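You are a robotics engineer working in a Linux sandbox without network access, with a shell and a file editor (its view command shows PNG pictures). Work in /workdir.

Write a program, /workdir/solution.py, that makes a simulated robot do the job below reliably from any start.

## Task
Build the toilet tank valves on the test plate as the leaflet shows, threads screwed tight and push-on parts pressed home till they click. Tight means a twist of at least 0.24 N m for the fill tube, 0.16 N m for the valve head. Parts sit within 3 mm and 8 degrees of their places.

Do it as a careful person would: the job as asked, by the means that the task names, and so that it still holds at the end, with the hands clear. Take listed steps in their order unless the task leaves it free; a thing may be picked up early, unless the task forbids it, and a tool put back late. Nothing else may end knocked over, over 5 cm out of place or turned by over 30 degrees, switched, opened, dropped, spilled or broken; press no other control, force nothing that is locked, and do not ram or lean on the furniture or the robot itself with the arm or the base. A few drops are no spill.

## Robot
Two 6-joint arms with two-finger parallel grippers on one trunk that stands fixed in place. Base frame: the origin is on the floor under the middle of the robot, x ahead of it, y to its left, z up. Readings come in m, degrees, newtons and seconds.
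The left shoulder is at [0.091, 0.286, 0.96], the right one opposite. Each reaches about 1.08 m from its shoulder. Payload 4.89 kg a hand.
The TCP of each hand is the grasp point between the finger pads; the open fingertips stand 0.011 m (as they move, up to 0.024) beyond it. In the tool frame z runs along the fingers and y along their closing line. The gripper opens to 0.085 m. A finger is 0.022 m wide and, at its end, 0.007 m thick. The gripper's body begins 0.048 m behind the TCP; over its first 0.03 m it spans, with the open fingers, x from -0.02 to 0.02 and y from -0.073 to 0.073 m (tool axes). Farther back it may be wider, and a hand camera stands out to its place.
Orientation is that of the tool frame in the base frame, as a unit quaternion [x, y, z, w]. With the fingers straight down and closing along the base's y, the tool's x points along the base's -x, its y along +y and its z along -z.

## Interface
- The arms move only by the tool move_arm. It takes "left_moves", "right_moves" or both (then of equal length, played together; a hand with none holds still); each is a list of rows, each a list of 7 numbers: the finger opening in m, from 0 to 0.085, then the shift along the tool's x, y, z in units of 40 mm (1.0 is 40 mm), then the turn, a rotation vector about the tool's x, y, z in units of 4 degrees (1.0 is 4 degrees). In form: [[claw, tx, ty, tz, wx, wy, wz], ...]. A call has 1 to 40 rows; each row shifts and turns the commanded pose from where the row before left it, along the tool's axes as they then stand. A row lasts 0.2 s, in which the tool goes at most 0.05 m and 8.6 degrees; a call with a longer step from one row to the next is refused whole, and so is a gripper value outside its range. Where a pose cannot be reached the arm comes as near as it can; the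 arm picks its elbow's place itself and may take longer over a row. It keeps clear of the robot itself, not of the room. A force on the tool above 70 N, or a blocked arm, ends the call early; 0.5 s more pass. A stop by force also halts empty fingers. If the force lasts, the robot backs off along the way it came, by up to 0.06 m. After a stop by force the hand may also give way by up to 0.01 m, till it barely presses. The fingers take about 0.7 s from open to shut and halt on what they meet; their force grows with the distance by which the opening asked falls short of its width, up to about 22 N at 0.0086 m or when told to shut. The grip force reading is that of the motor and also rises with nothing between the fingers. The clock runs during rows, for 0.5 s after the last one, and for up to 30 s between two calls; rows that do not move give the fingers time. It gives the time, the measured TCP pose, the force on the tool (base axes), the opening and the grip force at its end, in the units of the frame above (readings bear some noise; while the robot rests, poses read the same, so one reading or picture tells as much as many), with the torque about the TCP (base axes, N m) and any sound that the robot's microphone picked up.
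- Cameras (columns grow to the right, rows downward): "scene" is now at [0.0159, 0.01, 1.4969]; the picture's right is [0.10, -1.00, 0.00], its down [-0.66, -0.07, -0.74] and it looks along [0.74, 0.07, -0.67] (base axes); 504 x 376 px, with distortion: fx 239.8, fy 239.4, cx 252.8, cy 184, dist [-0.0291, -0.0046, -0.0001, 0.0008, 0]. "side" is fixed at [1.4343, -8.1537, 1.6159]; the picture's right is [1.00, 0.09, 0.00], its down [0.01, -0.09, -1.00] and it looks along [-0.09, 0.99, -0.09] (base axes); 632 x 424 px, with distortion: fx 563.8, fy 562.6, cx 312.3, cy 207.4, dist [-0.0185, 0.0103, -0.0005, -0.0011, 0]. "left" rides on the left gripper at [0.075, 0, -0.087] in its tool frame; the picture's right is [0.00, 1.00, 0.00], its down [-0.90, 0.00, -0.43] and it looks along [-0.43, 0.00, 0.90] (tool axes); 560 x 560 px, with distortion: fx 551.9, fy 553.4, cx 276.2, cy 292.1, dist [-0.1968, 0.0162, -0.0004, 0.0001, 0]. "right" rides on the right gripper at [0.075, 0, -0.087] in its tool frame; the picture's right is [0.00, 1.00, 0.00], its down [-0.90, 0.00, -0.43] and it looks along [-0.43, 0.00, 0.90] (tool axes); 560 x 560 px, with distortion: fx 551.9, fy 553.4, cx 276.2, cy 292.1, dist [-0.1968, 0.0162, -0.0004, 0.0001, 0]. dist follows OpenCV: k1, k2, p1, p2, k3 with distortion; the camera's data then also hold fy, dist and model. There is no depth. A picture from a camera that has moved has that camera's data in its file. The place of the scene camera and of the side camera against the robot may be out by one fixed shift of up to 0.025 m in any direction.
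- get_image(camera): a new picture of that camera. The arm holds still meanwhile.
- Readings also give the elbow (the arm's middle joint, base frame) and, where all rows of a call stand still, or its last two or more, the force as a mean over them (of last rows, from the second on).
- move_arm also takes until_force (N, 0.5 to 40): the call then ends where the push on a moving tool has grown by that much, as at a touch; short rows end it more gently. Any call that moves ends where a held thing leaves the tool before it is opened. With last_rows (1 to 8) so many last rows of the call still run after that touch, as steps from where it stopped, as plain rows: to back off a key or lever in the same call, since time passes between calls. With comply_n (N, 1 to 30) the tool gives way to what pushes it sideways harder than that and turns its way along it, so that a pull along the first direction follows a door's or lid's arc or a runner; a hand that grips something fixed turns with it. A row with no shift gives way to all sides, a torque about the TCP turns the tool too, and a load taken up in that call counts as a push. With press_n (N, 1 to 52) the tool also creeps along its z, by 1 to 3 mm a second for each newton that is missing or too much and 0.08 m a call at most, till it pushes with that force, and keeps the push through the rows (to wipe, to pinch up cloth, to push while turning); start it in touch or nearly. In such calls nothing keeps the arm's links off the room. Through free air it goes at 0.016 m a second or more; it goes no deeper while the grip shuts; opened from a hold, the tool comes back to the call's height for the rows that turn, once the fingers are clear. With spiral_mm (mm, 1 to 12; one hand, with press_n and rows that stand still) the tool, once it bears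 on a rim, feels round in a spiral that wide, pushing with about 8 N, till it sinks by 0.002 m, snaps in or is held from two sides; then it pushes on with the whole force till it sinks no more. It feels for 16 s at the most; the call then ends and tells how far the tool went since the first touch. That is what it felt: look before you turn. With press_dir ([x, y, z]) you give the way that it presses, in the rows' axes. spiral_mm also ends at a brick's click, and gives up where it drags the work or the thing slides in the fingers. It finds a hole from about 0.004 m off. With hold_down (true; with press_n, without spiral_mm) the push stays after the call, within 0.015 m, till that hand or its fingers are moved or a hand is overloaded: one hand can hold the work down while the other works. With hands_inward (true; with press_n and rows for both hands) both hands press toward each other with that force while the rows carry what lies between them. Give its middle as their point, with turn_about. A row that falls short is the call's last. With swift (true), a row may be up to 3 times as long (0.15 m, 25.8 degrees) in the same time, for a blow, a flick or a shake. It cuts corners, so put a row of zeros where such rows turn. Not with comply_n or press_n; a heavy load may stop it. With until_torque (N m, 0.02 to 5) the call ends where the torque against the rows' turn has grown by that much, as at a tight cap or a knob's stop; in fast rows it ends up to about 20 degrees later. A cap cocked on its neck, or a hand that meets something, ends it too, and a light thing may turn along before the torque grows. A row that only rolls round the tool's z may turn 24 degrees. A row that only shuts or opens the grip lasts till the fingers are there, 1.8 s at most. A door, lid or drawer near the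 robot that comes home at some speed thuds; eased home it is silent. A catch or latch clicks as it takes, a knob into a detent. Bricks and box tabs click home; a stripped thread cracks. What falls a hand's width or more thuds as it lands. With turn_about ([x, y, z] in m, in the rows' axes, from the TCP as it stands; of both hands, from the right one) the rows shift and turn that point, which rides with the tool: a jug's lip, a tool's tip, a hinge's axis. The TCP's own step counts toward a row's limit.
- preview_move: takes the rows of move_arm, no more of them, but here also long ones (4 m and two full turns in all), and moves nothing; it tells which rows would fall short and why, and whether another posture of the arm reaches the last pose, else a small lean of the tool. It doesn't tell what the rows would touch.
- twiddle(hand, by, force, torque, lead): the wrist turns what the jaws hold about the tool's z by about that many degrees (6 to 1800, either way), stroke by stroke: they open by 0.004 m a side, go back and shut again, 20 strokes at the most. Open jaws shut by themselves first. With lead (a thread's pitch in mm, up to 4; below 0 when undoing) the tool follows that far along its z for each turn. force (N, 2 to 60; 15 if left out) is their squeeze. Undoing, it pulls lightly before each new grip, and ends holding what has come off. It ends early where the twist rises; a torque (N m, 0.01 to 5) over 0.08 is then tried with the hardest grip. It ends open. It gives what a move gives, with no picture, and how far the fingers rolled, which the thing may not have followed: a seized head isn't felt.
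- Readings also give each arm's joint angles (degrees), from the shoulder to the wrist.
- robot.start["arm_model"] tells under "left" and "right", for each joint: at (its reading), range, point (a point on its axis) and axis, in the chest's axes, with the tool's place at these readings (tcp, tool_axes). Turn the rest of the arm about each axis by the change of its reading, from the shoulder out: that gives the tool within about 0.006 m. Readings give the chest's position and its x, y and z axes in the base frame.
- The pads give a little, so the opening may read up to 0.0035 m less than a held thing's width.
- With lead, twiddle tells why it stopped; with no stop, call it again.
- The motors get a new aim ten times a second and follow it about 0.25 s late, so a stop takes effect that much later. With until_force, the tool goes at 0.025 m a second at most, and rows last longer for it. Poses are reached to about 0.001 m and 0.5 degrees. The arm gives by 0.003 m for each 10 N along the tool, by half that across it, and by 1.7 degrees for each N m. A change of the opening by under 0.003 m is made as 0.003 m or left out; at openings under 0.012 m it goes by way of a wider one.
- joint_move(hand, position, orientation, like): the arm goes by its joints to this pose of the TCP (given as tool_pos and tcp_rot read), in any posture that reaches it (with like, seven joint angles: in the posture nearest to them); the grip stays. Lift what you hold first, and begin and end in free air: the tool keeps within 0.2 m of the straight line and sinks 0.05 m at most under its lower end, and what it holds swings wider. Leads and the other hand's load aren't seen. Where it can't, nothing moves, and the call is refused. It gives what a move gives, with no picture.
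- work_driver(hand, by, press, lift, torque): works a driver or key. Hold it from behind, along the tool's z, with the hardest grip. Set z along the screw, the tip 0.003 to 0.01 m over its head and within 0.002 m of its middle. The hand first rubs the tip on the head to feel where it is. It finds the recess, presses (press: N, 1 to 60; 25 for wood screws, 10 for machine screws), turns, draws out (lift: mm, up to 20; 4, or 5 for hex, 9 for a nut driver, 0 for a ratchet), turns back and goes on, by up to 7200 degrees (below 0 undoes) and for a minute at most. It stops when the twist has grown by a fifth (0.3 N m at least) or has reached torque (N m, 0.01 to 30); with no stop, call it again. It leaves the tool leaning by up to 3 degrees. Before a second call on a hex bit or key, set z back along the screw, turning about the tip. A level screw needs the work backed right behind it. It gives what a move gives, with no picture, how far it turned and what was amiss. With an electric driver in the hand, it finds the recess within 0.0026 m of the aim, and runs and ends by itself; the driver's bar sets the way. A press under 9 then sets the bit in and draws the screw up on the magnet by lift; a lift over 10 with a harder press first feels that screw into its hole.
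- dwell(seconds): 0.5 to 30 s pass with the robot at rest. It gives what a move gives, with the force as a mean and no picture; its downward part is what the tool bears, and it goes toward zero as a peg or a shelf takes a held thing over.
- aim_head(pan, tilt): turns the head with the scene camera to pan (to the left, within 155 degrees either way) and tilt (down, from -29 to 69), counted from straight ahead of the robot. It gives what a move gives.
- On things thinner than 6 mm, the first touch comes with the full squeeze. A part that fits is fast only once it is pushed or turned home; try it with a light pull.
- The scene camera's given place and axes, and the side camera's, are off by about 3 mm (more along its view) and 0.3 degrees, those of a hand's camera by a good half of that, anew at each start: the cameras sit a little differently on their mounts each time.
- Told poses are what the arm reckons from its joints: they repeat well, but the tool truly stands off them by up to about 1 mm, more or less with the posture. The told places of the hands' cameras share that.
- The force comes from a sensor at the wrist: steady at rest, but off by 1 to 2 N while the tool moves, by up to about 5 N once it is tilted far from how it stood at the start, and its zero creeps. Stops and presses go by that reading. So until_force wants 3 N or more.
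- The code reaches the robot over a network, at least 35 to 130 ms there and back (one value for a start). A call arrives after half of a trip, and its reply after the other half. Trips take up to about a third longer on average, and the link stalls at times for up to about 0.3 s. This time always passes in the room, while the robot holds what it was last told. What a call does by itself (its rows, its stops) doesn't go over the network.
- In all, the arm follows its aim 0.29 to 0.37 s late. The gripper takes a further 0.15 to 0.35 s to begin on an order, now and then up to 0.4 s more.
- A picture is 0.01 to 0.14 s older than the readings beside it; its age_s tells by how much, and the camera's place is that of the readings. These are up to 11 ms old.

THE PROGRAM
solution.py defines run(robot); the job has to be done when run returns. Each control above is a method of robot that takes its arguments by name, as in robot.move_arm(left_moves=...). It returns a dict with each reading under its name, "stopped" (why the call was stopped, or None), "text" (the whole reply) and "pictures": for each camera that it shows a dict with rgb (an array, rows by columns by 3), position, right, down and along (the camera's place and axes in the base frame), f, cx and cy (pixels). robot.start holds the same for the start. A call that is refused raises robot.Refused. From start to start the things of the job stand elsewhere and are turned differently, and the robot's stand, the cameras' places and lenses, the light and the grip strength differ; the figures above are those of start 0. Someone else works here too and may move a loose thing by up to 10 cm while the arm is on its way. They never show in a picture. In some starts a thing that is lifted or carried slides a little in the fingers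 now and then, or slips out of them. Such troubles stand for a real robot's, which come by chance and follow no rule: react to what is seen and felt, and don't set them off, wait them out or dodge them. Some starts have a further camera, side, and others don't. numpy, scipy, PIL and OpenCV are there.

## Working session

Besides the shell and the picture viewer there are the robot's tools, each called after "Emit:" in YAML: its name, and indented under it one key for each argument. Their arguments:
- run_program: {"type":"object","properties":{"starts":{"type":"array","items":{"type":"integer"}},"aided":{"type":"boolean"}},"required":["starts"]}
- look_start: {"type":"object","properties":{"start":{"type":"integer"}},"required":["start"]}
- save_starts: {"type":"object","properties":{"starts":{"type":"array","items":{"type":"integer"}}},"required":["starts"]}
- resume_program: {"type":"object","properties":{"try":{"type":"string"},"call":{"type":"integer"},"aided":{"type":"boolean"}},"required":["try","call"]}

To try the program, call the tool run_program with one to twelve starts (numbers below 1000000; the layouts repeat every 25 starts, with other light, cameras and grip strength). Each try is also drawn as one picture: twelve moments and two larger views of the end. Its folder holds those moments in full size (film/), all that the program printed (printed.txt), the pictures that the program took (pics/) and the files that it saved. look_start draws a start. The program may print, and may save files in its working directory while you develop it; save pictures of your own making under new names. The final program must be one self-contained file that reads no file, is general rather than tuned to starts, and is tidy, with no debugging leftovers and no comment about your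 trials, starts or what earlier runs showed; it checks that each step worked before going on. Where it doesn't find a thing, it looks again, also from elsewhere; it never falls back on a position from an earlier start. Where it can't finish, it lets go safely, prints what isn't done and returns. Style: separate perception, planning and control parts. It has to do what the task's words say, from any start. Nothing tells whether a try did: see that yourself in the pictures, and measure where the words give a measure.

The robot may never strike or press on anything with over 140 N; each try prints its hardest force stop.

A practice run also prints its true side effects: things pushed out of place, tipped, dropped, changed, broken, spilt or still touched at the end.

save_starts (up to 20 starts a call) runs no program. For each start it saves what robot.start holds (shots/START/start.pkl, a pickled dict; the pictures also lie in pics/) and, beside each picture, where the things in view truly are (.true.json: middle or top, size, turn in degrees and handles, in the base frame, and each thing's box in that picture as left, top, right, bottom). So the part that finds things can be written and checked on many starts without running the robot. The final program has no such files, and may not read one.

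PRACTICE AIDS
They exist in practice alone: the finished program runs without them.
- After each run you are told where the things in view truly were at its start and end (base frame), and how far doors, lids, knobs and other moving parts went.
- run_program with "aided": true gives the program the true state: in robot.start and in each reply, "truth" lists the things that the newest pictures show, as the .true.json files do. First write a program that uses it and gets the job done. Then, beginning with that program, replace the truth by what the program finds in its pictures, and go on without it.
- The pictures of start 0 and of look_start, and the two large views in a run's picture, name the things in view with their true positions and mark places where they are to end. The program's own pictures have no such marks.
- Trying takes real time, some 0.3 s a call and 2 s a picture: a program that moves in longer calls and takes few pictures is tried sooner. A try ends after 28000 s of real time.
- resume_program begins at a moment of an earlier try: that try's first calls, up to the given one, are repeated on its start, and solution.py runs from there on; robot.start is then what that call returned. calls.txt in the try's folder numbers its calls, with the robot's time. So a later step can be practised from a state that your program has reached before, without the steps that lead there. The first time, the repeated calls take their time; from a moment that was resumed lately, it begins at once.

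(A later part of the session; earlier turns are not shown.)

```bash
cd /workdir; cat src/00_head.py src/10_things.py
```

```text
"""Builds the toilet tank valves on the test plate, in the order of the leaflet.

The file has five parts: the things (sizes of the parts and fixtures), perception
(finding them in the hand cameras' pictures), planning (grasps and paths), control
(moves and skills of a hand) and the job itself.
Lengths are in m, angles in degrees, places in the robot's base frame.
"""
import re
from collections import Counter
from contextlib import suppress
from dataclasses import dataclass, field
from functools import cached_property, lru_cache
from itertools import chain

import cv2
import numpy as np
from scipy.spatial.transform import Rotation

UP = np.array([0.0, 0.0, 1.0])
SIDES = ("left", "right")


class Trouble(Exception):
    """A step did not go as planned; the message says how."""


class Missing(Trouble):
    """A part is nowhere to be seen."""


class OutOfReach(Trouble):
    """No hand can get to where it would have to be."""


def unit(v):
    return v / np.maximum(np.linalg.norm(v, axis=-1, keepdims=True), 1e-12)


def level(heading):
    """Horizontal unit vector(s) of a heading."""
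    a = np.radians(heading)
    return np.stack([np.cos(a), np.sin(a), np.zeros_like(a)], -1)


def heading_of(v):
    return np.degrees(np.arctan2(v[..., 1], v[..., 0]))


def rotation(vector):
    return Rotation.from_rotvec(vector).as_matrix()


def turn_between(a, b):
    """The smallest rotation that takes direction a to direction b."""
    normal = np.cross(a, b + (1e-9, 2e-9, 3e-9))
    return rotation(unit(normal) * np.arctan2(np.linalg.norm(normal), a @ b))


def angle_between(a, b):
    return float(np.degrees(np.arctan2(np.linalg.norm(np.cross(a, b)), a @ b)))


@dataclass
class Pose:
    """Where a round part is: the middle of its underside, and its axis."""
    base: np.ndarray
    axis: np.ndarray = field(default_factory=UP.copy)

    @property
    def way(self):
        return "upright" if self.axis[2] > 0.7 else "inverted" if self.axis[2] < -0.7 else "lying"

    def at(self, height):
        return self.base + height * self.axis

    def raised(self, by):
        return Pose(self.base + by * UP, self.axis)


@dataclass
class Frame:
    """A place with axes (the columns of a rotation matrix): a tool pose or a fixture."""
    origin: np.ndarray
    axes: np.ndarray

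    def outer(self, points):
        return self.origin + np.asarray(points) @ self.axes.T

    def inner(self, points):
        return (np.asarray(points) - self.origin) @ self.axes

    def carry(self, pose):
        return Pose(self.outer(pose.base), self.axes @ pose.axis)

    def relate(self, pose):
        return Pose(self.inner(pose.base), pose.axis @ self.axes)

    def compose(self, other):
        return Frame(self.outer(other.origin), self.axes @ other.axes)

    def shifted(self, by):
        return Frame(self.origin + by, self.axes)


def fixture(origin, heading):
    return Frame(np.array(origin, float), rotation(np.radians(heading) * UP))


# ======================================================================================
# The things
# ======================================================================================

class Solid:
    """A body of revolution: the corners (radius, height, in mm) of half its cross-section.

    They run from the underside outwards, up the outside and back over the top.
    `marks` are further circles that show on it.
    """

    def __init__(self, *corners, marks=()):
        self.corners = np.array(corners, float) / 1000
        self.marks = np.array(marks, float).reshape(-1, 2) / 1000
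        self.radius, self.height = self.corners.max(0)
        self.sides = np.roll(self.corners, -1, 0) - self.corners
        self.normals = unit(self.sides[:, ::-1] * (1, -1))
        self.sections = [(max(r, r + dr), h, h + dh) for (r, h), (dr, dh) in zip(self.corners, self.sides) if dh > 0]

    def stance(self, way, headings):
        """How high its middle is over what it rests on in a way, and its axis (lying, for each of the headings)."""
        if way != "lying":
            return self.height / 2, np.array([UP if way == "upright" else -UP])
        droops = np.radians(np.arange(-8, 8, 0.25))
        heights = ((self.corners - (0, self.height / 2)) @ [np.cos(droops), np.sin(droops)]).max(0)
        droop = droops[heights.argmin()]
        return heights.min(), level(headings) * np.cos(droop) - UP * np.sin(droop)


@dataclass(frozen=True, eq=False)
class Part:
    """A round part, and how it is fitted. Heights of the fit count from the plate's top."""
    name: str
    colour: str
    solid: Solid
    width: float            # diameter where the fingers take it
    band: tuple             # heights between which they take it
    station: str
    entry: float            # height of its underside where it first meets its seat
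    home: float             # height of its underside when it is fitted
    sunk: float = 0.0       # how much of it is then out of the fingers' reach
    leeway: float = 0.005   # if it stops higher than this over where it should, it has landed on a rim
    soft: bool = False
    reversible: bool = False    # it is the same either way up
    racked: bool = False    # it waits on a peg of the rack
    clicks: bool = False    # it is pushed on till it clicks
    twist: float = 0.0      # torque (N m) to screw it tight with; 0 if it has no thread

    @property
    def height(self):
        return self.solid.height

    @property
    def radius(self):
        return self.solid.radius

    @property
    def slender(self):
        return self.height > 5 * self.radius

    def middle(self, pose):
        return pose.at(self.height / 2)

    def apart(self, pose, other):
        return np.linalg.norm(self.middle(pose) - self.middle(other))

    def top(self, pose):
        """How high it reaches at a pose."""
        return max(pose.base[2], pose.at(self.height)[2]) + self.radius * np.hypot(*pose.axis[:2])


GASKET = Part("shank gasket", "black",
              Solid((11.8, 0), (21, 0), (21, 7), (19.3, 9.3), (11.8, 9.3)),
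              0.041, (0, 0.010), "fill", 0.030, 0.0, soft=True)
FILL_TUBE = Part("fill tube", "grey",
                 Solid((11, 0), (17.5, 0), (17.5, 12), (13.5, 12), (13.5, 122), (11, 122), (11, 135), (7, 135),
                       (7, 20), (11, 20)),
                 0.027, (0.075, 0.100), "fill", 0.030, 0.010, twist=0.36)
FLOAT = Part("float cup", "blue",
             Solid((14.1, 0), (27, 0), (28.9, 2), (28.9, 42.6), (26, 48), (14.1, 48)),
             0.056, (0.030, 0.036), "fill", 0.145, 0.022)
HEAD = Part("valve head", "white",
            Solid((11, 0), (22.6, 0), (22.6, 13.6), (19.3, 15), (19.3, 22.5), (18, 23.6), (13, 23.6), (13, 21), (0, 21),
                  (0, 12), (11, 12)),
            0.044, (0.001, 0.016), "fill", 0.145, 0.133, leeway=0.003, twist=0.25)
VALVE_SEAL = Part("valve seal", "green",
                  Solid((0, 0), (12, 0), (12, 10.5), (10.5, 12), (0, 12)),
                  0.024, (0, 0.012), "fill", 0.159, 0.155, sunk=0.002, soft=True)
CAP = Part("valve cap", "orange",
           Solid((20, 0), (23.8, 0), (23.8, 16.5), (19, 21), (10, 23), (0, 23), (0, 18), (20, 18)),
           0.046, (0.001, 0.018), "fill", 0.167, 0.150, leeway=0.004, clicks=True)
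FLUSH_SEAL = Part("flush seal", "red",
                  Solid((18.7, 0), (30, 0), (30, 8.5), (18.7, 8.5)),
                  0.058, (0, 0.010), "flush", 0.020, 0.006, sunk=0.0015, soft=True, reversible=True)
POST = Part("guide post", "black",
            Solid((5, 0), (11.5, 0), (11.5, 8.4), (6.6, 17), (6.6, 113.4), (4.4, 113.4), (4.4, 124.5), (0, 124.5), (0, 12),
                  (5, 12)),
            0.014, (0.075, 0.095), "flush", 0.020, 0.006, racked=True, clicks=True)
CANISTER = Part("flush canister", "white",
                Solid((7.5, 0), (27, 0), (28.2, 1), (28.2, 83), (26, 85.2), (7.5, 85.2), marks=((28.4, 55.5), (28.4, 61))),
                0.055, (0.060, 0.070), "flush", 0.131, 0.016)
KNOB = Part("stop knob", "yellow",
            Solid((5, 0), (14.2, 0), (14.2, 12.8), (11.6, 16.4), (5, 18), (0, 18), (0, 12), (5, 12)),
            0.028, (0.001, 0.014), "flush", 0.131, 0.119, clicks=True)
OVERFLOW = Part("overflow tube", "cream",
                Solid((11.3, 0), (13.7, 0), (13.7, 120), (11.3, 120)),
                0.027, (0.085, 0.105), "overflow", 0.022, 0.006, reversible=True, racked=True, clicks=True)
LEAFLET_ORDER = (GASKET, FILL_TUBE, FLOAT, HEAD, VALVE_SEAL, CAP, FLUSH_SEAL, POST, CANISTER, KNOB, OVERFLOW)

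# The plate's frame lies in the middle of its top; x points away from its labels, y towards "fill".
PLATE_HALF = (0.053, 0.143)
PLATE_HEIGHT = 0.026
FLANGE_HALF = (0.038, 0.162)
STATION_Y = {"fill": 0.095, "flush": -0.015, "overflow": -0.100}
STATION_SOLID = {"fill": Solid((0, 0), (10.9, 0), (10.9, 27.7), (0, 27.7)),
                 "flush": Solid((0, 0), (35.8, 0), (35.8, 8), (30.7, 8), (30.7, 6), (4.3, 6), (4.3, 18.8), (0, 18.8)),
                 "overflow": Solid((0, 0), (17.7, 0), (17.7, 5), (10.2, 5), (10.2, 19.6), (0, 19.6))}
# The bench that the plate is screwed to, in the plate's frame, and how far an arm may go beside it.
BENCH_X = (-0.25, 0.52)
REACH_X = 0.36              # no hand gets farther back on the bench
BENCH_Y = (-0.63, 0.60)     # where a part can stand, clear of the edges
WALL_Y = 0.715
# The rack's frame lies under the guide post, on the bench; its pegs stand along y.
RACK_HALF = (0.030, 0.105)
RACK_HEIGHT = 0.008
PEG_Y = (-0.070, 0.0, 0.070)
PEG = Solid((0, 0), (11, 0), (11, 10), (0, 10))
# The leaflet's frame lies in the middle of its lower edge; it leans back along x.
LEAFLET_SIZE = (0.425, 0.300)
LEAFLET_LEAN = 23.0
# The hand, in the tool's frame.
PAD_HALF = 0.011            # half the width of a finger
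CAMERA_AT = np.array([0.075, 0.0, -0.087])
CAMERA_PITCH = 25.5         # the hand camera looks this much towards the fingers
WIDEST = 0.085


def fingertip(opening):
    """How far the fingertips stand beyond the TCP; they swing on an arc as they open."""
    return np.sqrt(0.057 ** 2 - (opening / 2 - 0.0055) ** 2) - 0.0326


@dataclass
class World:
    """What is known of the bench."""
    plate: Frame
    rack: Frame = None
    leaflet: Frame = None
    poses: dict = field(default_factory=dict)       # part -> Pose, for all that are not in a hand
    fitted: list = field(default_factory=list)
    fallen: set = field(default_factory=set)        # parts that may have come to rest any way up
    surveyed: bool = False

    @property
    def bench_z(self):
        return self.plate.origin[2] - PLATE_HEIGHT

    def station(self, name, height=0.0):
        return Pose(self.plate.outer([0, STATION_Y[name], height]))

    def place_of(self, part):
        return self.station(part.station, part.home)

    def on_seat(self, part, pose):
        """Whether a part at a pose is over its station."""
        return pose.way == "upright" and np.linalg.norm((pose.base - self.place_of(part).base)[:2]) < 0.008

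    def entered(self, part, pose):
        """Whether a part at a pose has gone onto its seat, and does not just rest on the rim."""
        x, y, z = pose.base - self.station(part.station, part.entry).base
        return angle_between(pose.axis, UP) < 5 and np.hypot(x, y) < 0.003 and z < -0.002
```

```bash
cd /workdir; sed -n 1,330p src/20_perception.py
```

```text
# ======================================================================================
# Perception
# ======================================================================================

# Ranges of hue (degrees), saturation and brightness; the last says whether the bench's teal is ruled out.
COLOURS = {"red": ((-10, 12), (0.45, 1), (0.10, 1), False),
           "orange": ((16, 50), (0.45, 1), (0.12, 1), False),
           "yellow": ((40, 64), (0.35, 1), (0.12, 1), False),
           "green": ((100, 135), (0.40, 1), (0.06, 1), False),
           "blue": ((208, 232), (0.35, 1), (0.08, 1), False),
           "cream": ((25, 75), (0.10, 0.50), (0.25, 1), False),
           "white": ((-180, 180), (0, 0.22), (0.42, 1), True),
           "grey": ((-180, 180), (0, 0.30), (0.12, 0.90), True),
           "black": ((-180, 180), (0, 1), (0, 0.55), True),
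           "not teal": ((-180, 180), (0, 1), (0, 1), True)}
SEEN = 0.42                 # a part counts as seen from this score on
CLEAR = 0.65                # and as beyond doubt from this one
FAINT = 0.30                # below this one it is not where it was thought to be
HUNCH = 0.20                # and below this one a place is not worth a closer look
# How far a fit expects a part to be off sideways, in height, and in tilt (radians).
STANDING = (0.005, 1e-6, 1e-6)
LEANING = (0.005, 0.002, 0.05)
SEATED = (0.001, 0.004, 0.01)
ASKEW = (0.005, 0.008, 0.25)


@dataclass
class Sighting:
    pose: Pose
    score: float


class View:
    """A picture of a hand camera, with the fingers masked out.

    `mount` is the camera's true place in the frame of its told place.
    """

    def __init__(self, picture, tool, opening, mount=None):
        u, _, vt = np.linalg.svd(np.array([picture[key] for key in ("right", "down", "along")], float).T)
        self.told = Frame(np.array(picture["position"], float), u @ vt)
        self.focal = np.array([picture["f"], picture.get("fy", picture["f"])])
        self.centre = np.array([picture["cx"], picture["cy"]])
        self.distortion = np.array(picture.get("dist", np.zeros(5)), float)
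        self.rgb = np.asarray(picture["rgb"])
        self.picture, self.tool, self.opening, self.mount = picture, tool, opening, mount
        self.camera = self.told if mount is None else self.told.compose(mount)
        self._reduced, self._tints = {}, {}

    def reduced(self, distance):
        """This view with pixels of about a millimetre at a distance."""
        steps = max(round(2 * np.log2(0.0009 * self.focal[0] / distance)), 0)
        if steps and steps not in self._reduced:
            rgb = cv2.resize(self.rgb, None, fx=0.5 ** (steps / 2), fy=0.5 ** (steps / 2), interpolation=cv2.INTER_AREA)
            (f, fy), (cx, cy) = self.focal * 0.5 ** (steps / 2), (self.centre + 0.5) * 0.5 ** (steps / 2) - 0.5
            self._reduced[steps] = View(dict(self.picture, rgb=rgb, f=f, fy=fy, cx=cx, cy=cy),
                                        self.tool, self.opening, self.mount)
        return self._reduced.get(steps, self)

    def project(self, points, camera=None):
        """Pixels of points, as complex numbers; far off the picture for what the lens can't show."""
        local = (camera or self.camera).inner(points)
        depth = np.maximum(local[..., 2], 1e-4)
        x, y = local[..., 0] / depth, local[..., 1] / depth
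        k1, k2, p1, p2, k3 = self.distortion
        rr = x * x + y * y
        stretch = 1 + rr * (k1 + rr * (k2 + rr * k3))
        u = (x * stretch + 2 * p1 * x * y + p2 * (rr + 2 * x * x)) * self.focal[0] + self.centre[0]
        v = (y * stretch + 2 * p2 * x * y + p1 * (rr + 2 * y * y)) * self.focal[1] + self.centre[1]
        return np.where(rr < 1.2, u + 1j * v, -1e3)

    def read(self, image, pixels):
        """An image's values at the nearest pixels."""
        rows, columns = image.shape[:2]
        return image[np.clip(pixels.imag + 0.5, 0, rows - 1).astype(int),
                     np.clip(pixels.real + 0.5, 0, columns - 1).astype(int)]

    @cached_property
    def free(self):
        """Where neither the picture's border nor a finger is."""
        mask = np.zeros(self.rgb.shape[:2], np.uint8)
        mask[3:-3, 3:-3] = 1
        end = fingertip(self.opening)
        for sign in (-1, 1):
            for half, out, back in ((0.012, (-0.001, 0.009), (-0.001, 0.04)), (0.009, (0, 0.016), (0.004, 0.04)),
                                    (0.015, (0.004, 0.04), (0.027, 0.05)), (0.020, (0.004, 0.06), (0.04, 0.06))):
                x, y, z = np.meshgrid((-half, half), sign * (self.opening / 2 + np.linspace(*out, 4)),
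                                      end - np.linspace(*back, 4))
                pixels = self.project(self.tool.outer(np.stack([x, y, z], -1).reshape(-1, 3)))
                corners = np.array([(p.real, p.imag) for p in pixels if p != -1e3], np.int32)
                if len(corners):
                    cv2.fillConvexPoly(mask, cv2.convexHull(corners), 0)
        return mask.astype(bool)

    def sees(self, points):
        return self.read(self.free, self.project(points))

    @cached_property
    def rays(self):
        """Lines of sight through every third free pixel."""
        pixels = 3.0 * np.argwhere(self.free[::3, ::3])[:, None, ::-1]
        lens = np.array([[self.focal[0], 0, self.centre[0]], [0, self.focal[1], self.centre[1]], [0, 0, 1]])
        flat = cv2.undistortPoints(pixels, lens, self.distortion)[:, 0]
        return unit(np.pad(flat, ((0, 0), (0, 1)), constant_values=1) @ self.camera.axes.T)

    def ground(self, height):
        """The points at a height that the rays meet."""
        rays = self.rays[self.rays[:, 2] < -0.3]
        return self.camera.origin + rays * (height - self.camera.origin[2]) / rays[:, 2:]

    def tint(self, colour):
        """For each pixel, how well it matches a colour (0 to 1)."""
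        if colour not in self._tints:
            rgb = cv2.blur(self.rgb.astype(np.float32), (3, 3)) / 255
            hue, saturation, brightness = cv2.split(cv2.cvtColor(rgb, cv2.COLOR_RGB2HSV))
            hues, saturations, brightnesses, not_teal = COLOURS[colour]
            hue = (hue - np.mean(hues) + 180) % 360 + np.mean(hues) - 180
            match = np.float32(1)
            for image, (low, high), fade in ((hue, hues, 10), (saturation, saturations, 0.15),
                                             (brightness, brightnesses, 0.15)):
                match = match * np.clip(1 + np.minimum(image - low, high - image) / fade, 0, 1)
            if not_teal:
                teal = (rgb[..., 1] - rgb[..., 0]) / (rgb[..., 1] + 0.06)
                match = match * np.clip((0.17 - teal) / 0.08, 0, 1)
            self._tints[colour] = match * self.free
        return self._tints[colour]

    @cached_property
    def tones(self):
        """The smoothed picture on a nearly logarithmic scale, on which shade does not weaken edges."""
        return np.log(cv2.GaussianBlur(self.rgb.astype(np.float32), (0, 0), 1.0) + 24)

    @cached_property
    def edges(self):
        """For each pixel the direction across the nearest edge, doubled, and up to 1 long."""
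        across, down = (cv2.Sobel(self.tones, -1, *order, scale=1 / 8) for order in ((1, 0), (0, 1)))
        cosine, sine, power = (cv2.GaussianBlur(image.sum(-1), (0, 0), 1.3) for image in
                               (across ** 2 - down ** 2, 2 * across * down, across ** 2 + down ** 2))
        return (cosine + 1j * sine) / (power + 0.03 ** 2) * self.free

    @cached_property
    def printed(self):
        """For each pixel, how much it looks like paper with thin dark lines on it (0 to 1)."""
        ink = cv2.morphologyEx(self.tones.mean(-1), cv2.MORPH_BLACKHAT, np.ones((5, 5)))
        paper = cv2.morphologyEx(self.tint("not teal"), cv2.MORPH_OPEN, np.ones((5, 5)))
        return np.clip(cv2.blur(np.clip(ink / 0.1, 0, 1) * paper, (17, 17)) / 0.1, 0, 1) * paper

    def nearest_edges(self, pixels, normals, reach):
        """How far along its normal each pixel lies from the likeliest edge, and how clear that is (0 to 1)."""
        steps = np.arange(-np.ceil(2 * reach) - 3, np.ceil(2 * reach) + 4) / 2
        spots = pixels[:, None] + normals[:, None] * steps
        tones = sum(cv2.remap(self.tones, (spots + aside * normals[:, None]).real.astype(np.float32),
                              (spots + aside * normals[:, None]).imag.astype(np.float32), cv2.INTER_LINEAR)
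                    for aside in (-1.5j, 0, 1.5j)) / 3
        slope = np.linalg.norm(tones[:, 2:] - tones[:, :-2], axis=-1)
        slope = (slope[:, :-2] + 2 * slope[:, 1:-1] + slope[:, 2:]) / 4
        before, here, after, steps = slope[:, :-2], slope[:, 1:-1], slope[:, 2:], steps[3:-3]
        agreement = (self.read(self.edges, spots[:, 3:-3]) * np.conj(normals[:, None]) ** 2).real
        clarity = np.clip(1.5 * agreement, 0, 1) * (here > before) * (here >= after)
        pick = (np.arange(len(pixels)), (clarity * np.sqrt(here) * np.exp(-(steps / reach) ** 2)).argmax(1))
        bend = np.minimum(before[pick] + after[pick] - 2 * here[pick], -1e-9)
        return steps[pick[1]] + np.clip((before[pick] - after[pick]) / (4 * bend), -0.5, 0.5), clarity[pick]


@lru_cache(maxsize=None)
def cross_section(solid):
    """The inside of a solid, by height and radius in tenths of a millimetre."""
    image = np.zeros((int(solid.height * 1e4) + 5, int(solid.radius * 1e4) + 5), np.uint8)
    cv2.fillPoly(image, [np.round(solid.corners * 1e4).astype(np.int32) + (0, 2)], 1)
    return cv2.erode(image, np.ones((5, 5), np.uint8)).astype(bool)


def hidden(solid, points, eye):
    """Which points the solid hides from an eye, all in a frame at its base with z along its axis."""
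    rays = unit(eye - points)
    span = np.minimum(2.1 * solid.radius / np.maximum(np.hypot(rays[:, 0], rays[:, 1]), 1e-6),
                      solid.height / np.maximum(abs(rays[:, 2]), 1e-6))
    middle = np.maximum(((solid.height / 2 * UP - points) * rays).sum(-1) - span, 0)
    way = points[:, None] + rays[:, None] * (middle[:, None] + span[:, None] * np.linspace(0, 1.42, 40) ** 2)[..., None]
    image = cross_section(solid)
    rows = np.clip(way[..., 2] * 1e4 + 2.5, 0, image.shape[0] - 1).astype(int)
    columns = np.minimum(np.hypot(way[..., 0], way[..., 1]) * 1e4 + 0.5, image.shape[1] - 1).astype(int)
    return image[rows, columns].any(1)


def outline(solid, out, up):
    """The edges that an eye at (out, 0, up) sees on a solid: points, their tangents, and points of its skin."""
    points, tangents, skin = [], [], []
    circles = list(zip(solid.corners, np.roll(solid.normals, 1, 0), solid.normals))
    for (r, h), first, second in circles + [(mark, None, None) for mark in solid.marks]:
        spokes = level(np.linspace(0, 360, int(r / 0.0004), endpoint=False))
        sight = np.stack([out * spokes[:, 0] - r, np.full(len(spokes), up - h)], -1)
        if first is None:
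            shown = sight[:, 0] > 0.2 * out
        else:
            bend = first[0] * second[1] - first[1] * second[0]
            shown = (bend > 0) & (((sight @ first > 0) != (sight @ second > 0)) | (sight @ first > 0) & (bend > 0.9))
        points.append(r * spokes[shown] + h * UP)
        tangents.append(np.cross(UP, spokes[shown]))
    for (r, h), side, (outward, upward) in zip(solid.corners, solid.sides, solid.normals):
        length = np.linalg.norm(side)
        rings = np.array([r, h]) + side * ((np.arange(int(length / 0.003)) + 0.5) / max(int(length / 0.003), 1))[:, None]
        grazing = (outward * r - upward * (up - h)) / max(outward * out, 1e-9)
        if outward > 0 and abs(grazing) < 1:
            for spoke in level(np.degrees(np.arccos(grazing)) * np.array([-1, 1])):
                points.append(rings[:, :1] * spoke + rings[:, 1:] * UP)
                tangents.append(np.tile((side[0] * spoke + side[1] * UP) / length, (len(rings), 1)))
        for radius, height in rings[len(rings) % 3 // 2::3] if outward >= 0 else ():
            spokes = level(np.linspace(0, 360, 1 + int(radius / 0.001), endpoint=False))
            facing = outward * (out * spokes[:, 0] - radius) + upward * (up - height)
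            skin.append(radius * spokes[facing > 0.3 * np.hypot(out, up - height)] + height * UP)
    points, tangents, skin = (np.concatenate(rows) for rows in (points, tangents, skin))
    eye = np.array([out, 0.0, up])
    shown = ~hidden(solid, points, eye)
    return points[shown], tangents[shown], skin[~hidden(solid, skin, eye)]


def facing_axes(axes, towards):
    """Frames' axes with z along the given ones and x pointing as nearly as can be in a direction."""
    y = unit(np.cross(axes, towards + (1e-7, 2e-7, 0)))
    return np.stack([np.cross(y, axes), y, axes], -1)


def seen_outline(view, solid, pose, camera=None):
    """The outline of a solid at a pose in a view, in the base frame."""
    eye = (camera or view.camera).origin
    frame = Frame(pose.base, facing_axes(pose.axis, eye - pose.base))
    points, tangents, skin = outline(solid, *frame.inner(eye)[::2])
    return frame.outer(points), tangents @ frame.axes.T, frame.outer(skin)


def align(scene, spread, reaches=(0.003, 0.002, 0.001, 0.0006, 0.0006), cover=()):
    """Fits outlines to pictures; gives the best parameters and the share of the outlines that then lie on edges.

    scene(parameters) lists (view, camera, solid, pose). The parameters start at 0 and are expected within
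    `spread` of it. Edges are sought within `reaches`, a step each. `cover` lists (solid, pose) in the way.
    """
    spread = np.asarray(spread, float)
    values, support = np.zeros(len(spread)), 0.0
    for reach in reaches:
        nudged = [scene(values + 1e-3 * spread * (np.arange(len(spread)) == i)) for i in range(len(spread))]
        slopes, misses, weights, hits = [], [], [], []
        for k, (view, camera, solid, pose) in enumerate(scene(values)):
            points, tangents, _ = seen_outline(view, solid, pose, camera)
            pixels = view.project(points, camera)
            shown = view.read(view.free, pixels) & ~covered(points, camera.origin, cover)
            if shown.sum() < 6:
                continue
            points, pixels = points[shown], pixels[shown]
            along = view.project(points + 1e-4 * tangents[shown], camera) - pixels
            normals = 1j * along / np.maximum(abs(along), 1e-9)
            scale = view.focal[0] / np.linalg.norm(pose.at(solid.height / 2) - camera.origin)
            miss, clarity = view.nearest_edges(pixels, normals, max(reach * scale, 1.5))
            moved = []
            for _, other_camera, _, other in (items[k] for items in nudged):
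                shifted = other.base + (points - pose.base) @ turn_between(pose.axis, other.axis).T
                moved.append(((view.project(shifted, other_camera) - pixels) * np.conj(normals)).real / 1e-3)
            slopes.append(np.array(moved).T / scale)
            misses.append(miss / scale)
            weights.append(clarity)
            hits.append(clarity * (abs(miss) < max(0.0006 * scale, 1.3)))
        if not slopes:
            return values, 0.0
        slopes, misses, weights = (np.concatenate(rows) for rows in (slopes, misses, weights))
        support, step = float(np.concatenate(hits).mean()), np.zeros(len(spread))
        for tolerance in (reach, reach / 2, reach / 3, reach / 3):
            trust = weights / (1 + ((misses - slopes @ step) / tolerance) ** 2) / 0.0012 ** 2
            step = np.linalg.solve(slopes.T @ (slopes * trust[:, None]) + np.eye(len(spread)),
                                   slopes.T @ (trust * misses) - values / spread)
        values = values + step * spread
    return values, support


def covered(points, eye, cover):
    """Which points lie behind any of the (solid, pose) in `cover`."""
    behind, rays = np.zeros(len(points), bool), unit(points - eye)
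    for solid, pose in cover:
        near = (np.linalg.norm(np.cross(rays, pose.at(solid.height / 2) - eye), axis=1)
                < np.hypot(solid.radius, solid.height / 2))
        if near.any():
            frame = Frame(pose.base, facing_axes(pose.axis, eye - pose.base))
            behind[near] |= hidden(solid, frame.inner(points[near]), frame.inner(eye))
    return behind


@lru_cache(maxsize=None)
def template(solid, angle, distance):
    """The outline of a solid from a rounded angle off its axis (tens of degrees) and distance (log scale)."""
    angle, distance = np.radians(np.clip(10 * angle, 3, 177)), np.exp(distance / 2)
    return outline(solid, distance * np.sin(angle), solid.height / 2 + distance * np.cos(angle))


def rate(view, solid, colour, middles, axes, edge_count, skin_count):
    """Rough scores for many poses of a solid at once, from that many points of its edges and of its skin."""
    def some(rows, count):
        return rows[((np.arange(count) + 0.5) * len(rows) / count).astype(int)]

    sights = view.camera.origin - middles
    frames, distances = facing_axes(axes, sights), np.linalg.norm(sights, axis=1)
    angles = np.degrees(np.arccos(np.clip((sights * axes).sum(1) / distances, -1, 1)))
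    keys = np.round(angles / 10) + 1j * np.round(2 * np.log(distances))
    scores = np.ones(len(middles))
    for key in np.unique(keys):
        points, tangents, skin = template(solid, key.real, key.imag)
        like = keys == key

        def pixels(local):
            return view.project(middles[like, None] + (local - solid.height / 2 * UP) @ frames[like].swapaxes(1, 2))

        if edge_count:
            at = pixels(some(points, edge_count))
            along = pixels(some(points + 1e-4 * tangents, edge_count)) - at
            scores[like] *= -(view.read(view.edges, at) * np.conj(along) / (along + 1e-12)).real.mean(1)
        if colour is not None and len(skin):
            scores[like] *= view.read(view.tint(colour), pixels(some(skin, skin_count))).mean(1)
    return scores


def likeliest(view, solid, colour, middles, axes, count):
    """The best few of many poses, each well apart from the others; the field is narrowed in rounds."""
    for edge_count, skin_count, keep in ((0, 3, 1.0), (8, 3, 3000), (60, 20, 3000)):
        scores = np.concatenate([rate(view, solid, colour, middles[i:i + 50000], axes[i:i + 50000], edge_count,
                                      skin_count) for i in range(0, len(middles) + 1, 50000)])
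        order = np.argsort(-scores)[:keep] if edge_count else np.flatnonzero(scores > 0.4)
        middles, axes, scores = middles[order], axes[order], scores[order]
    found = []
    while len(found) < count and len(scores) and scores[0] > 0.12:
        found.append(Sighting(Pose(middles[0] - solid.height / 2 * axes[0], axes[0]), scores[0]))
        apart = (np.linalg.norm(middles - middles[0], axis=1) > 0.012) | (axes @ axes[0] < 0.9)
        middles, axes, scores = middles[apart], axes[apart], scores[apart]
```

```bash
cd /workdir; sed -n 331,600p src/20_perception.py
```

```text
    return found


def refine(part, pose, views, cover=(), freedom=None):
    """A part's pose, fitted to views, with its score; by default the part rests on what it stands or lies on."""
    sideways, vertical, tilt = freedom or (STANDING if abs(pose.axis[2]) > 0.999 else LEANING)
    middle, hinges = part.middle(pose), facing_axes(pose.axis, UP)[:, :2]

    def posed(values):
        axis = rotation(hinges @ values[3:]) @ pose.axis
        return Pose(middle + values[:3] - part.height / 2 * axis, axis)

    values, support = align(lambda values: [(view, view.camera, part.solid, posed(values)) for view in views],
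                            (sideways, sideways, vertical, tilt, tilt), cover=cover)
    return Sighting(posed(values), support * coloured(part, posed(values), views, cover))


def coloured(part, pose, views, cover=()):
    """The share of a part's skin that has its colour in views; small if little of it is in sight."""
    matches, total = [np.zeros(0)], 0
    for view in views:
        skin = seen_outline(view, part.solid, pose)[2]
        shown = skin[view.sees(skin) & ~covered(skin, view.camera.origin, cover)]
        matches.append(view.read(view.tint(part.colour), view.project(shown)))
        total = max(total, len(skin))
    matches = np.concatenate(matches)
    return min(matches.sum() / max(0.8 * len(matches), 0.4 * total, 1), 1.0)


def sightings(part, view, floor, way, inside, count=2):
    """The likeliest poses of a part that rests at a level in a way; `inside` tells which places may be."""
    height, axes = part.solid.stance(way, np.arange(0.0, 360, 4))
    view_from = (view.camera.origin[2] - floor - height) / max(-view.camera.axes[2, 2], 0.5)
    small = view.reduced(view_from)
    middles = small.ground(floor + height)
    middles = middles[inside(middles)]
    if way == "lying" and part.height > 2 * part.radius:
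        middles = middles[small.read(small.tint(part.colour), small.project(middles)) > 0.5]
    rough = likeliest(small, part.solid, part.colour, np.repeat(middles, len(axes), 0),
                      np.tile(axes, (len(middles), 1)), count)
    return [refine(part, sighting.pose, [view]) for sighting in rough]


def find_plate(view):
    """The plate's frame and its score: first its big round seat, at any height, then the other stations."""
    seat, best = STATION_SOLID["flush"], (None, 0.0)
    rough = []
    for depth in 0.18 * 1.08 ** np.arange(18):
        small = view.reduced(depth)
        middles = small.ground(view.camera.origin[2] - depth)
        rough += likeliest(small, seat, None, middles, np.tile(UP, (len(middles), 1)), 2)
    for sighting in sorted(rough, key=lambda sighting: -sighting.score)[:5]:
        values, _ = align(lambda values: [(view, view.camera, seat, Pose(sighting.pose.base + values))], [0.02] * 3)
        centre, headings = sighting.pose.base + values, np.arange(0.0, 360, 1.5)
        scores = sum(rate(view.reduced(0.25), solid, None,
                          centre + solid.height / 2 * UP + level(headings + 90) * (STATION_Y[name] - STATION_Y["flush"]),
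                          np.tile(UP, (len(headings), 1)), 50, 0) for name, solid in STATION_SOLID.items())
        heading = headings[scores.argmax()]
        plate = fixture(centre - STATION_Y["flush"] * level(heading + 90), heading)
        values, _ = align(lambda values: stations_in([view], moved_plate(plate, values)), [0.01] * 3 + [0.05])
        plate = moved_plate(plate, values)
        supports = sorted(align(lambda _: [item], [1e-6], (0.001,))[1] for item in stations_in([view], plate))
        best = max(best, (plate, supports[1]), key=lambda choice: choice[1])
    return best


def moved_plate(plate, values):
    return Frame(plate.origin + values[:3], rotation(values[3] * UP) @ plate.axes)


def stations_in(views, plate, mount=None):
    return [(view, view.camera if mount is None else view.told.compose(mount), solid, World(plate).station(name))
            for view in views for name, solid in STATION_SOLID.items()]


def calibrate(views, plate):
    """From one camera's views of the bare plate: the plate's frame, that camera's mount, and how well they fit."""
    def mount(values):
        return Frame(values[4:7], rotation(values[7:]))

    values, support = align(lambda values: stations_in(views, moved_plate(plate, values), mount(values)),
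                            [0.005] * 3 + [0.03] + [0.002] * 3 + [0.004] * 3,
                            (0.006, 0.004, 0.003, 0.002, 0.001, 0.0006, 0.0006))
    return moved_plate(plate, values), mount(values), support


def leaflet_face(frames, across, up):
    """Points of the leaflet's face, for rows of its frame's origin and heading."""
    lean = np.radians(LEAFLET_LEAN)
    back = level(frames[:, 3]) * np.sin(lean) + UP * np.cos(lean)
    return frames[:, None, :3] + across[:, None] * level(frames[:, 3] + 90)[:, None] + up[:, None] * back[:, None]


def find_leaflet(views, plate):
    """The leaflet's frame, if it is seen: its borders are edges with paper inside them and the bench outside."""
    half = LEAFLET_SIZE[0] / 2
    border = np.concatenate([np.linspace(-half, half, 14)[1:-1], np.repeat([-half, half], 3)
                             + 1j * np.tile([0.02, 0.05, 0.08], 2)])
    inwards = np.concatenate([np.full(12, 1j), np.repeat([1, -1], 3)])

    def scores(places):
        frames = np.column_stack([plate.outer(places[:, :3]), places[:, 3] + heading_of(plate.axes[:, 0])])
        total = 0
        for view in (view.reduced(0.15) for view in views):
            on, inside, outside, along, face = (
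                view.project(leaflet_face(frames, spots.real, spots.imag)) for spots in
                (border, border + 0.01 * inwards, border - 0.01 * inwards, border + 1e-4j * inwards, border + 0.05 * inwards))
            edge = -(view.read(view.edges, on) * np.conj(along - on) / (along - on + 1e-12)).real
            merit = 0.5 * edge + view.read(view.printed, inside) - view.read(view.printed, outside) - 0.25
            total = total + ((merit * view.read(view.free, inside) * view.read(view.free, outside)).sum(1)
                             + view.read(view.printed - 0.7 * view.free, face).sum(1))
        return total

    def grid(*ranges):
        return np.stack(np.meshgrid(*ranges), -1).reshape(-1, 4)

    places = grid(np.arange(0.10, 0.45, 0.012), np.arange(-0.5, 0.5, 0.016), -PLATE_HEIGHT, np.arange(-24, 25, 4))
    places = places[np.argsort(-scores(places))[:20]]
    places = (places[:, None] + grid((-0.006, 0, 0.006), (-0.008, 0, 0.008), 0, (-2, 0, 2))).reshape(-1, 4)
    rated = scores(places)
    best = places[rated.argmax()]
    return fixture(plate.outer(best[:3]), best[3] + heading_of(plate.axes[:, 0])) if rated.max() > 4 else None


def behind_leaflet(points, eye, leaflet):
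    """Which points the leaflet hides from an eye."""
    if leaflet is None:
        return np.zeros(len(points), bool)
    face = leaflet.compose(Frame(np.zeros(3), rotation([0, np.radians(LEAFLET_LEAN), 0])))
    points, eye = face.inner(points), face.inner(eye)
    on = eye + (points - eye) * (eye[0] / (eye[0] - points[:, :1] - 1e-9))
    return (points[:, 0] > -0.008) & (abs(on[:, 1]) < LEAFLET_SIZE[0] / 2 + 0.01) & (on[:, 2] < LEAFLET_SIZE[1])


def others(world, part):
    """All round things on the bench but one part, as (solid, pose)."""
    return ([(other.solid, pose) for other, pose in world.poses.items() if other is not part]
            + [(solid, world.station(name)) for name, solid in STATION_SOLID.items()])


def showing(views, part, pose, count=3):
    """The few views that show the most of a part at a pose."""
    def size(view):
        skin = seen_outline(view, part.solid, pose)[2]
        share = view.sees(skin).mean() if len(skin) else 0.0
        return (share > 0.45) * share / np.linalg.norm(pose.base - view.camera.origin)

    sizes = np.array([size(view) for view in views])
    return [views[i] for i in np.argsort(-sizes)[:count] if sizes[i] > 0]


def search(part, views, world, anyhow=False):
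    """Where in these views a loose part may be: as it is laid out, or `anyhow`, as it may have fallen."""
    rests = [("lying" if part is FILL_TUBE else "upright", RACK_HEIGHT * part.racked)]
    if anyhow:
        ways = ("upright", "lying") if part.reversible else ("upright", "lying", "inverted")
        rests += [(way, floor) for way in ways for floor in (0.0, PLATE_HEIGHT) if (way, floor) != rests[0]]
    found = []
    for view in views:
        for way, floor in rests:
            def inside(points):
                x, y, _ = world.plate.inner(points).T
                return ((x > BENCH_X[0]) & (x < REACH_X) & (y > BENCH_Y[0]) & (y < BENCH_Y[1])
                        & (((abs(x) < PLATE_HALF[0]) & (abs(y) < PLATE_HALF[1])) == (floor == PLATE_HEIGHT))
                        & ~behind_leaflet(points, view.camera.origin, world.leaflet))

            found += sightings(part, view, world.bench_z + floor, way, inside)
    return sorted(found, key=lambda sighting: -sighting.score)


def ranked(part, poses, views, world, freedom=None):
    """Sightings near the first few poses, best first, from all views that show them with other things in the way."""
    rated = [refine(part, pose, showing(views, part, pose), others(world, part), freedom) for pose in poses[:5]]
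    return sorted(rated, key=lambda sighting: -sighting.score) or [Sighting(None, 0.0)]


def poses_of(sightings):
    return [sighting.pose for sighting in sightings]


def chart(views, world):
    """Enters the parts that views show into the world, and gives likely poses of the other ones."""
    candidates, hunches = {part: search(part, views, world) for part in LEAFLET_ORDER}, {}
    for part in sorted(candidates, key=lambda part: -max((seen.score for seen in candidates[part]), default=0)):
        found = ranked(part, poses_of(candidates[part]), views, world)
        if found[0].score > SEEN:
            world.poses[part] = found[0].pose
        else:
            hunches[part] = [sighting.pose for sighting in found if sighting.score > HUNCH]
    return hunches


def find_rack(world):
    """The rack's frame, from the two parts that stand on its pegs."""
    if POST in world.poses and OVERFLOW in world.poses:
        post, along = world.poses[POST].base, world.poses[POST].base - world.poses[OVERFLOW].base
        if abs(np.linalg.norm(along) + PEG_Y[0]) < 0.01:
            return fixture((*post[:2], world.bench_z), heading_of(along) - 90)
    return None


def locate(part, guess, views, world):
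    """The best sighting of a loose part in close views: at a guessed pose, or wherever the last view shows it."""
    fallen = part in world.fallen
    best = ranked(part, [guess] + poses_of(search(part, views[-1:], world, fallen)), views, world)[0]
    if len(views) > 1 and (fallen or best.score < CLEAR):
        askew = ranked(part, [best.pose], views, world, ASKEW)[0]
        if askew.score > best.score + 0.08:
            best = askew
    return best


def notice(view, world, parts):
    """Corrects the places of those parts that a view clearly shows to have been moved."""
    for part in filter(world.poses.__contains__, parts):
        sighting = ranked(part, poses_of(search(part, [view], world)[:1]), [view], world)[0]
        if sighting.score > CLEAR and 0.008 < part.apart(sighting.pose, world.poses[part]) < 0.2:
            world.poses[part] = sighting.pose


def seated_pose(part, views, world):
    """The pose of a part on its station, at whatever height it has come to rest, with its score."""
    place, best = world.place_of(part), Sighting(None, 0.0)
    for rise in np.arange(0, part.entry - part.home + 0.003, 0.004):
        sighting = refine(part, place.raised(rise), views, others(world, part), SEATED)
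        if sighting.score > best.score + 0.05:
            best = sighting
        if best.score > 0.8:
            break
    return best


def held_pose(part, hold, view):
    """A held part's pose in the tool's frame, with its score: near the one it had, or slid from there."""
    tool, pivot = view.tool, np.array([0, 0, fingertip(view.opening) - 0.006])

    def fit(slide, tilt, slack):
        def posed(values):
            turn = rotation([0, values[3] + tilt, 0])
            return Pose(pivot + turn @ (hold.base - pivot) + values[:3] + slide * UP, turn @ hold.axis)

        def camera(values):
            """A squashed part looks as a round one would through a camera that is stretched."""
            squash = tool.axes @ np.diag(1 + values[4] + np.array([values[5], values[6], 0])) @ tool.axes.T
            middle = tool.outer(posed(values).at(part.height / 2))
            return Frame(middle + np.linalg.solve(squash, view.camera.origin - middle), squash @ view.camera.axes)

        give = 0.03 if part.soft else 1e-6
        values, support = align(lambda values: [(view, camera(values), part.solid, tool.carry(posed(values)))],
                                (0.001, 0.001, slack, 0.015, 0.015, give, give), (0.003, 0.002, 0.001, 0.0006, 0.0004))
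        return Sighting(posed(values * (1, 0.3, 1, 1, 1, 1, 1)), support)

    best = fit(0, 0, 0.001)
    if best.score < CLEAR or np.linalg.norm(best.pose.base - hold.base) > 0.002:
        tilts = (0, 0.08, -0.08, 0.16, -0.16) if best.score < SEEN else (0,)
        slid = max((fit(slide, tilt, 0.005) for slide in (0, 0.005, -0.005, 0.01, -0.01) for tilt in tilts),
                   key=lambda sighting: sighting.score - 8 * np.linalg.norm(sighting.pose.base - hold.base))
        if slid.score > best.score - 0.05 and np.linalg.norm(slid.pose.base - hold.base) > 0.0025:
            best = slid
    if best.score < SEEN:
        swung = max((fit(0, tilt, 0.005) for tilt in np.arange(-1.2, 1.21, 0.08)), key=lambda sighting: sighting.score)
        if swung.score > SEEN + 0.1:
            best = swung
    return best
```

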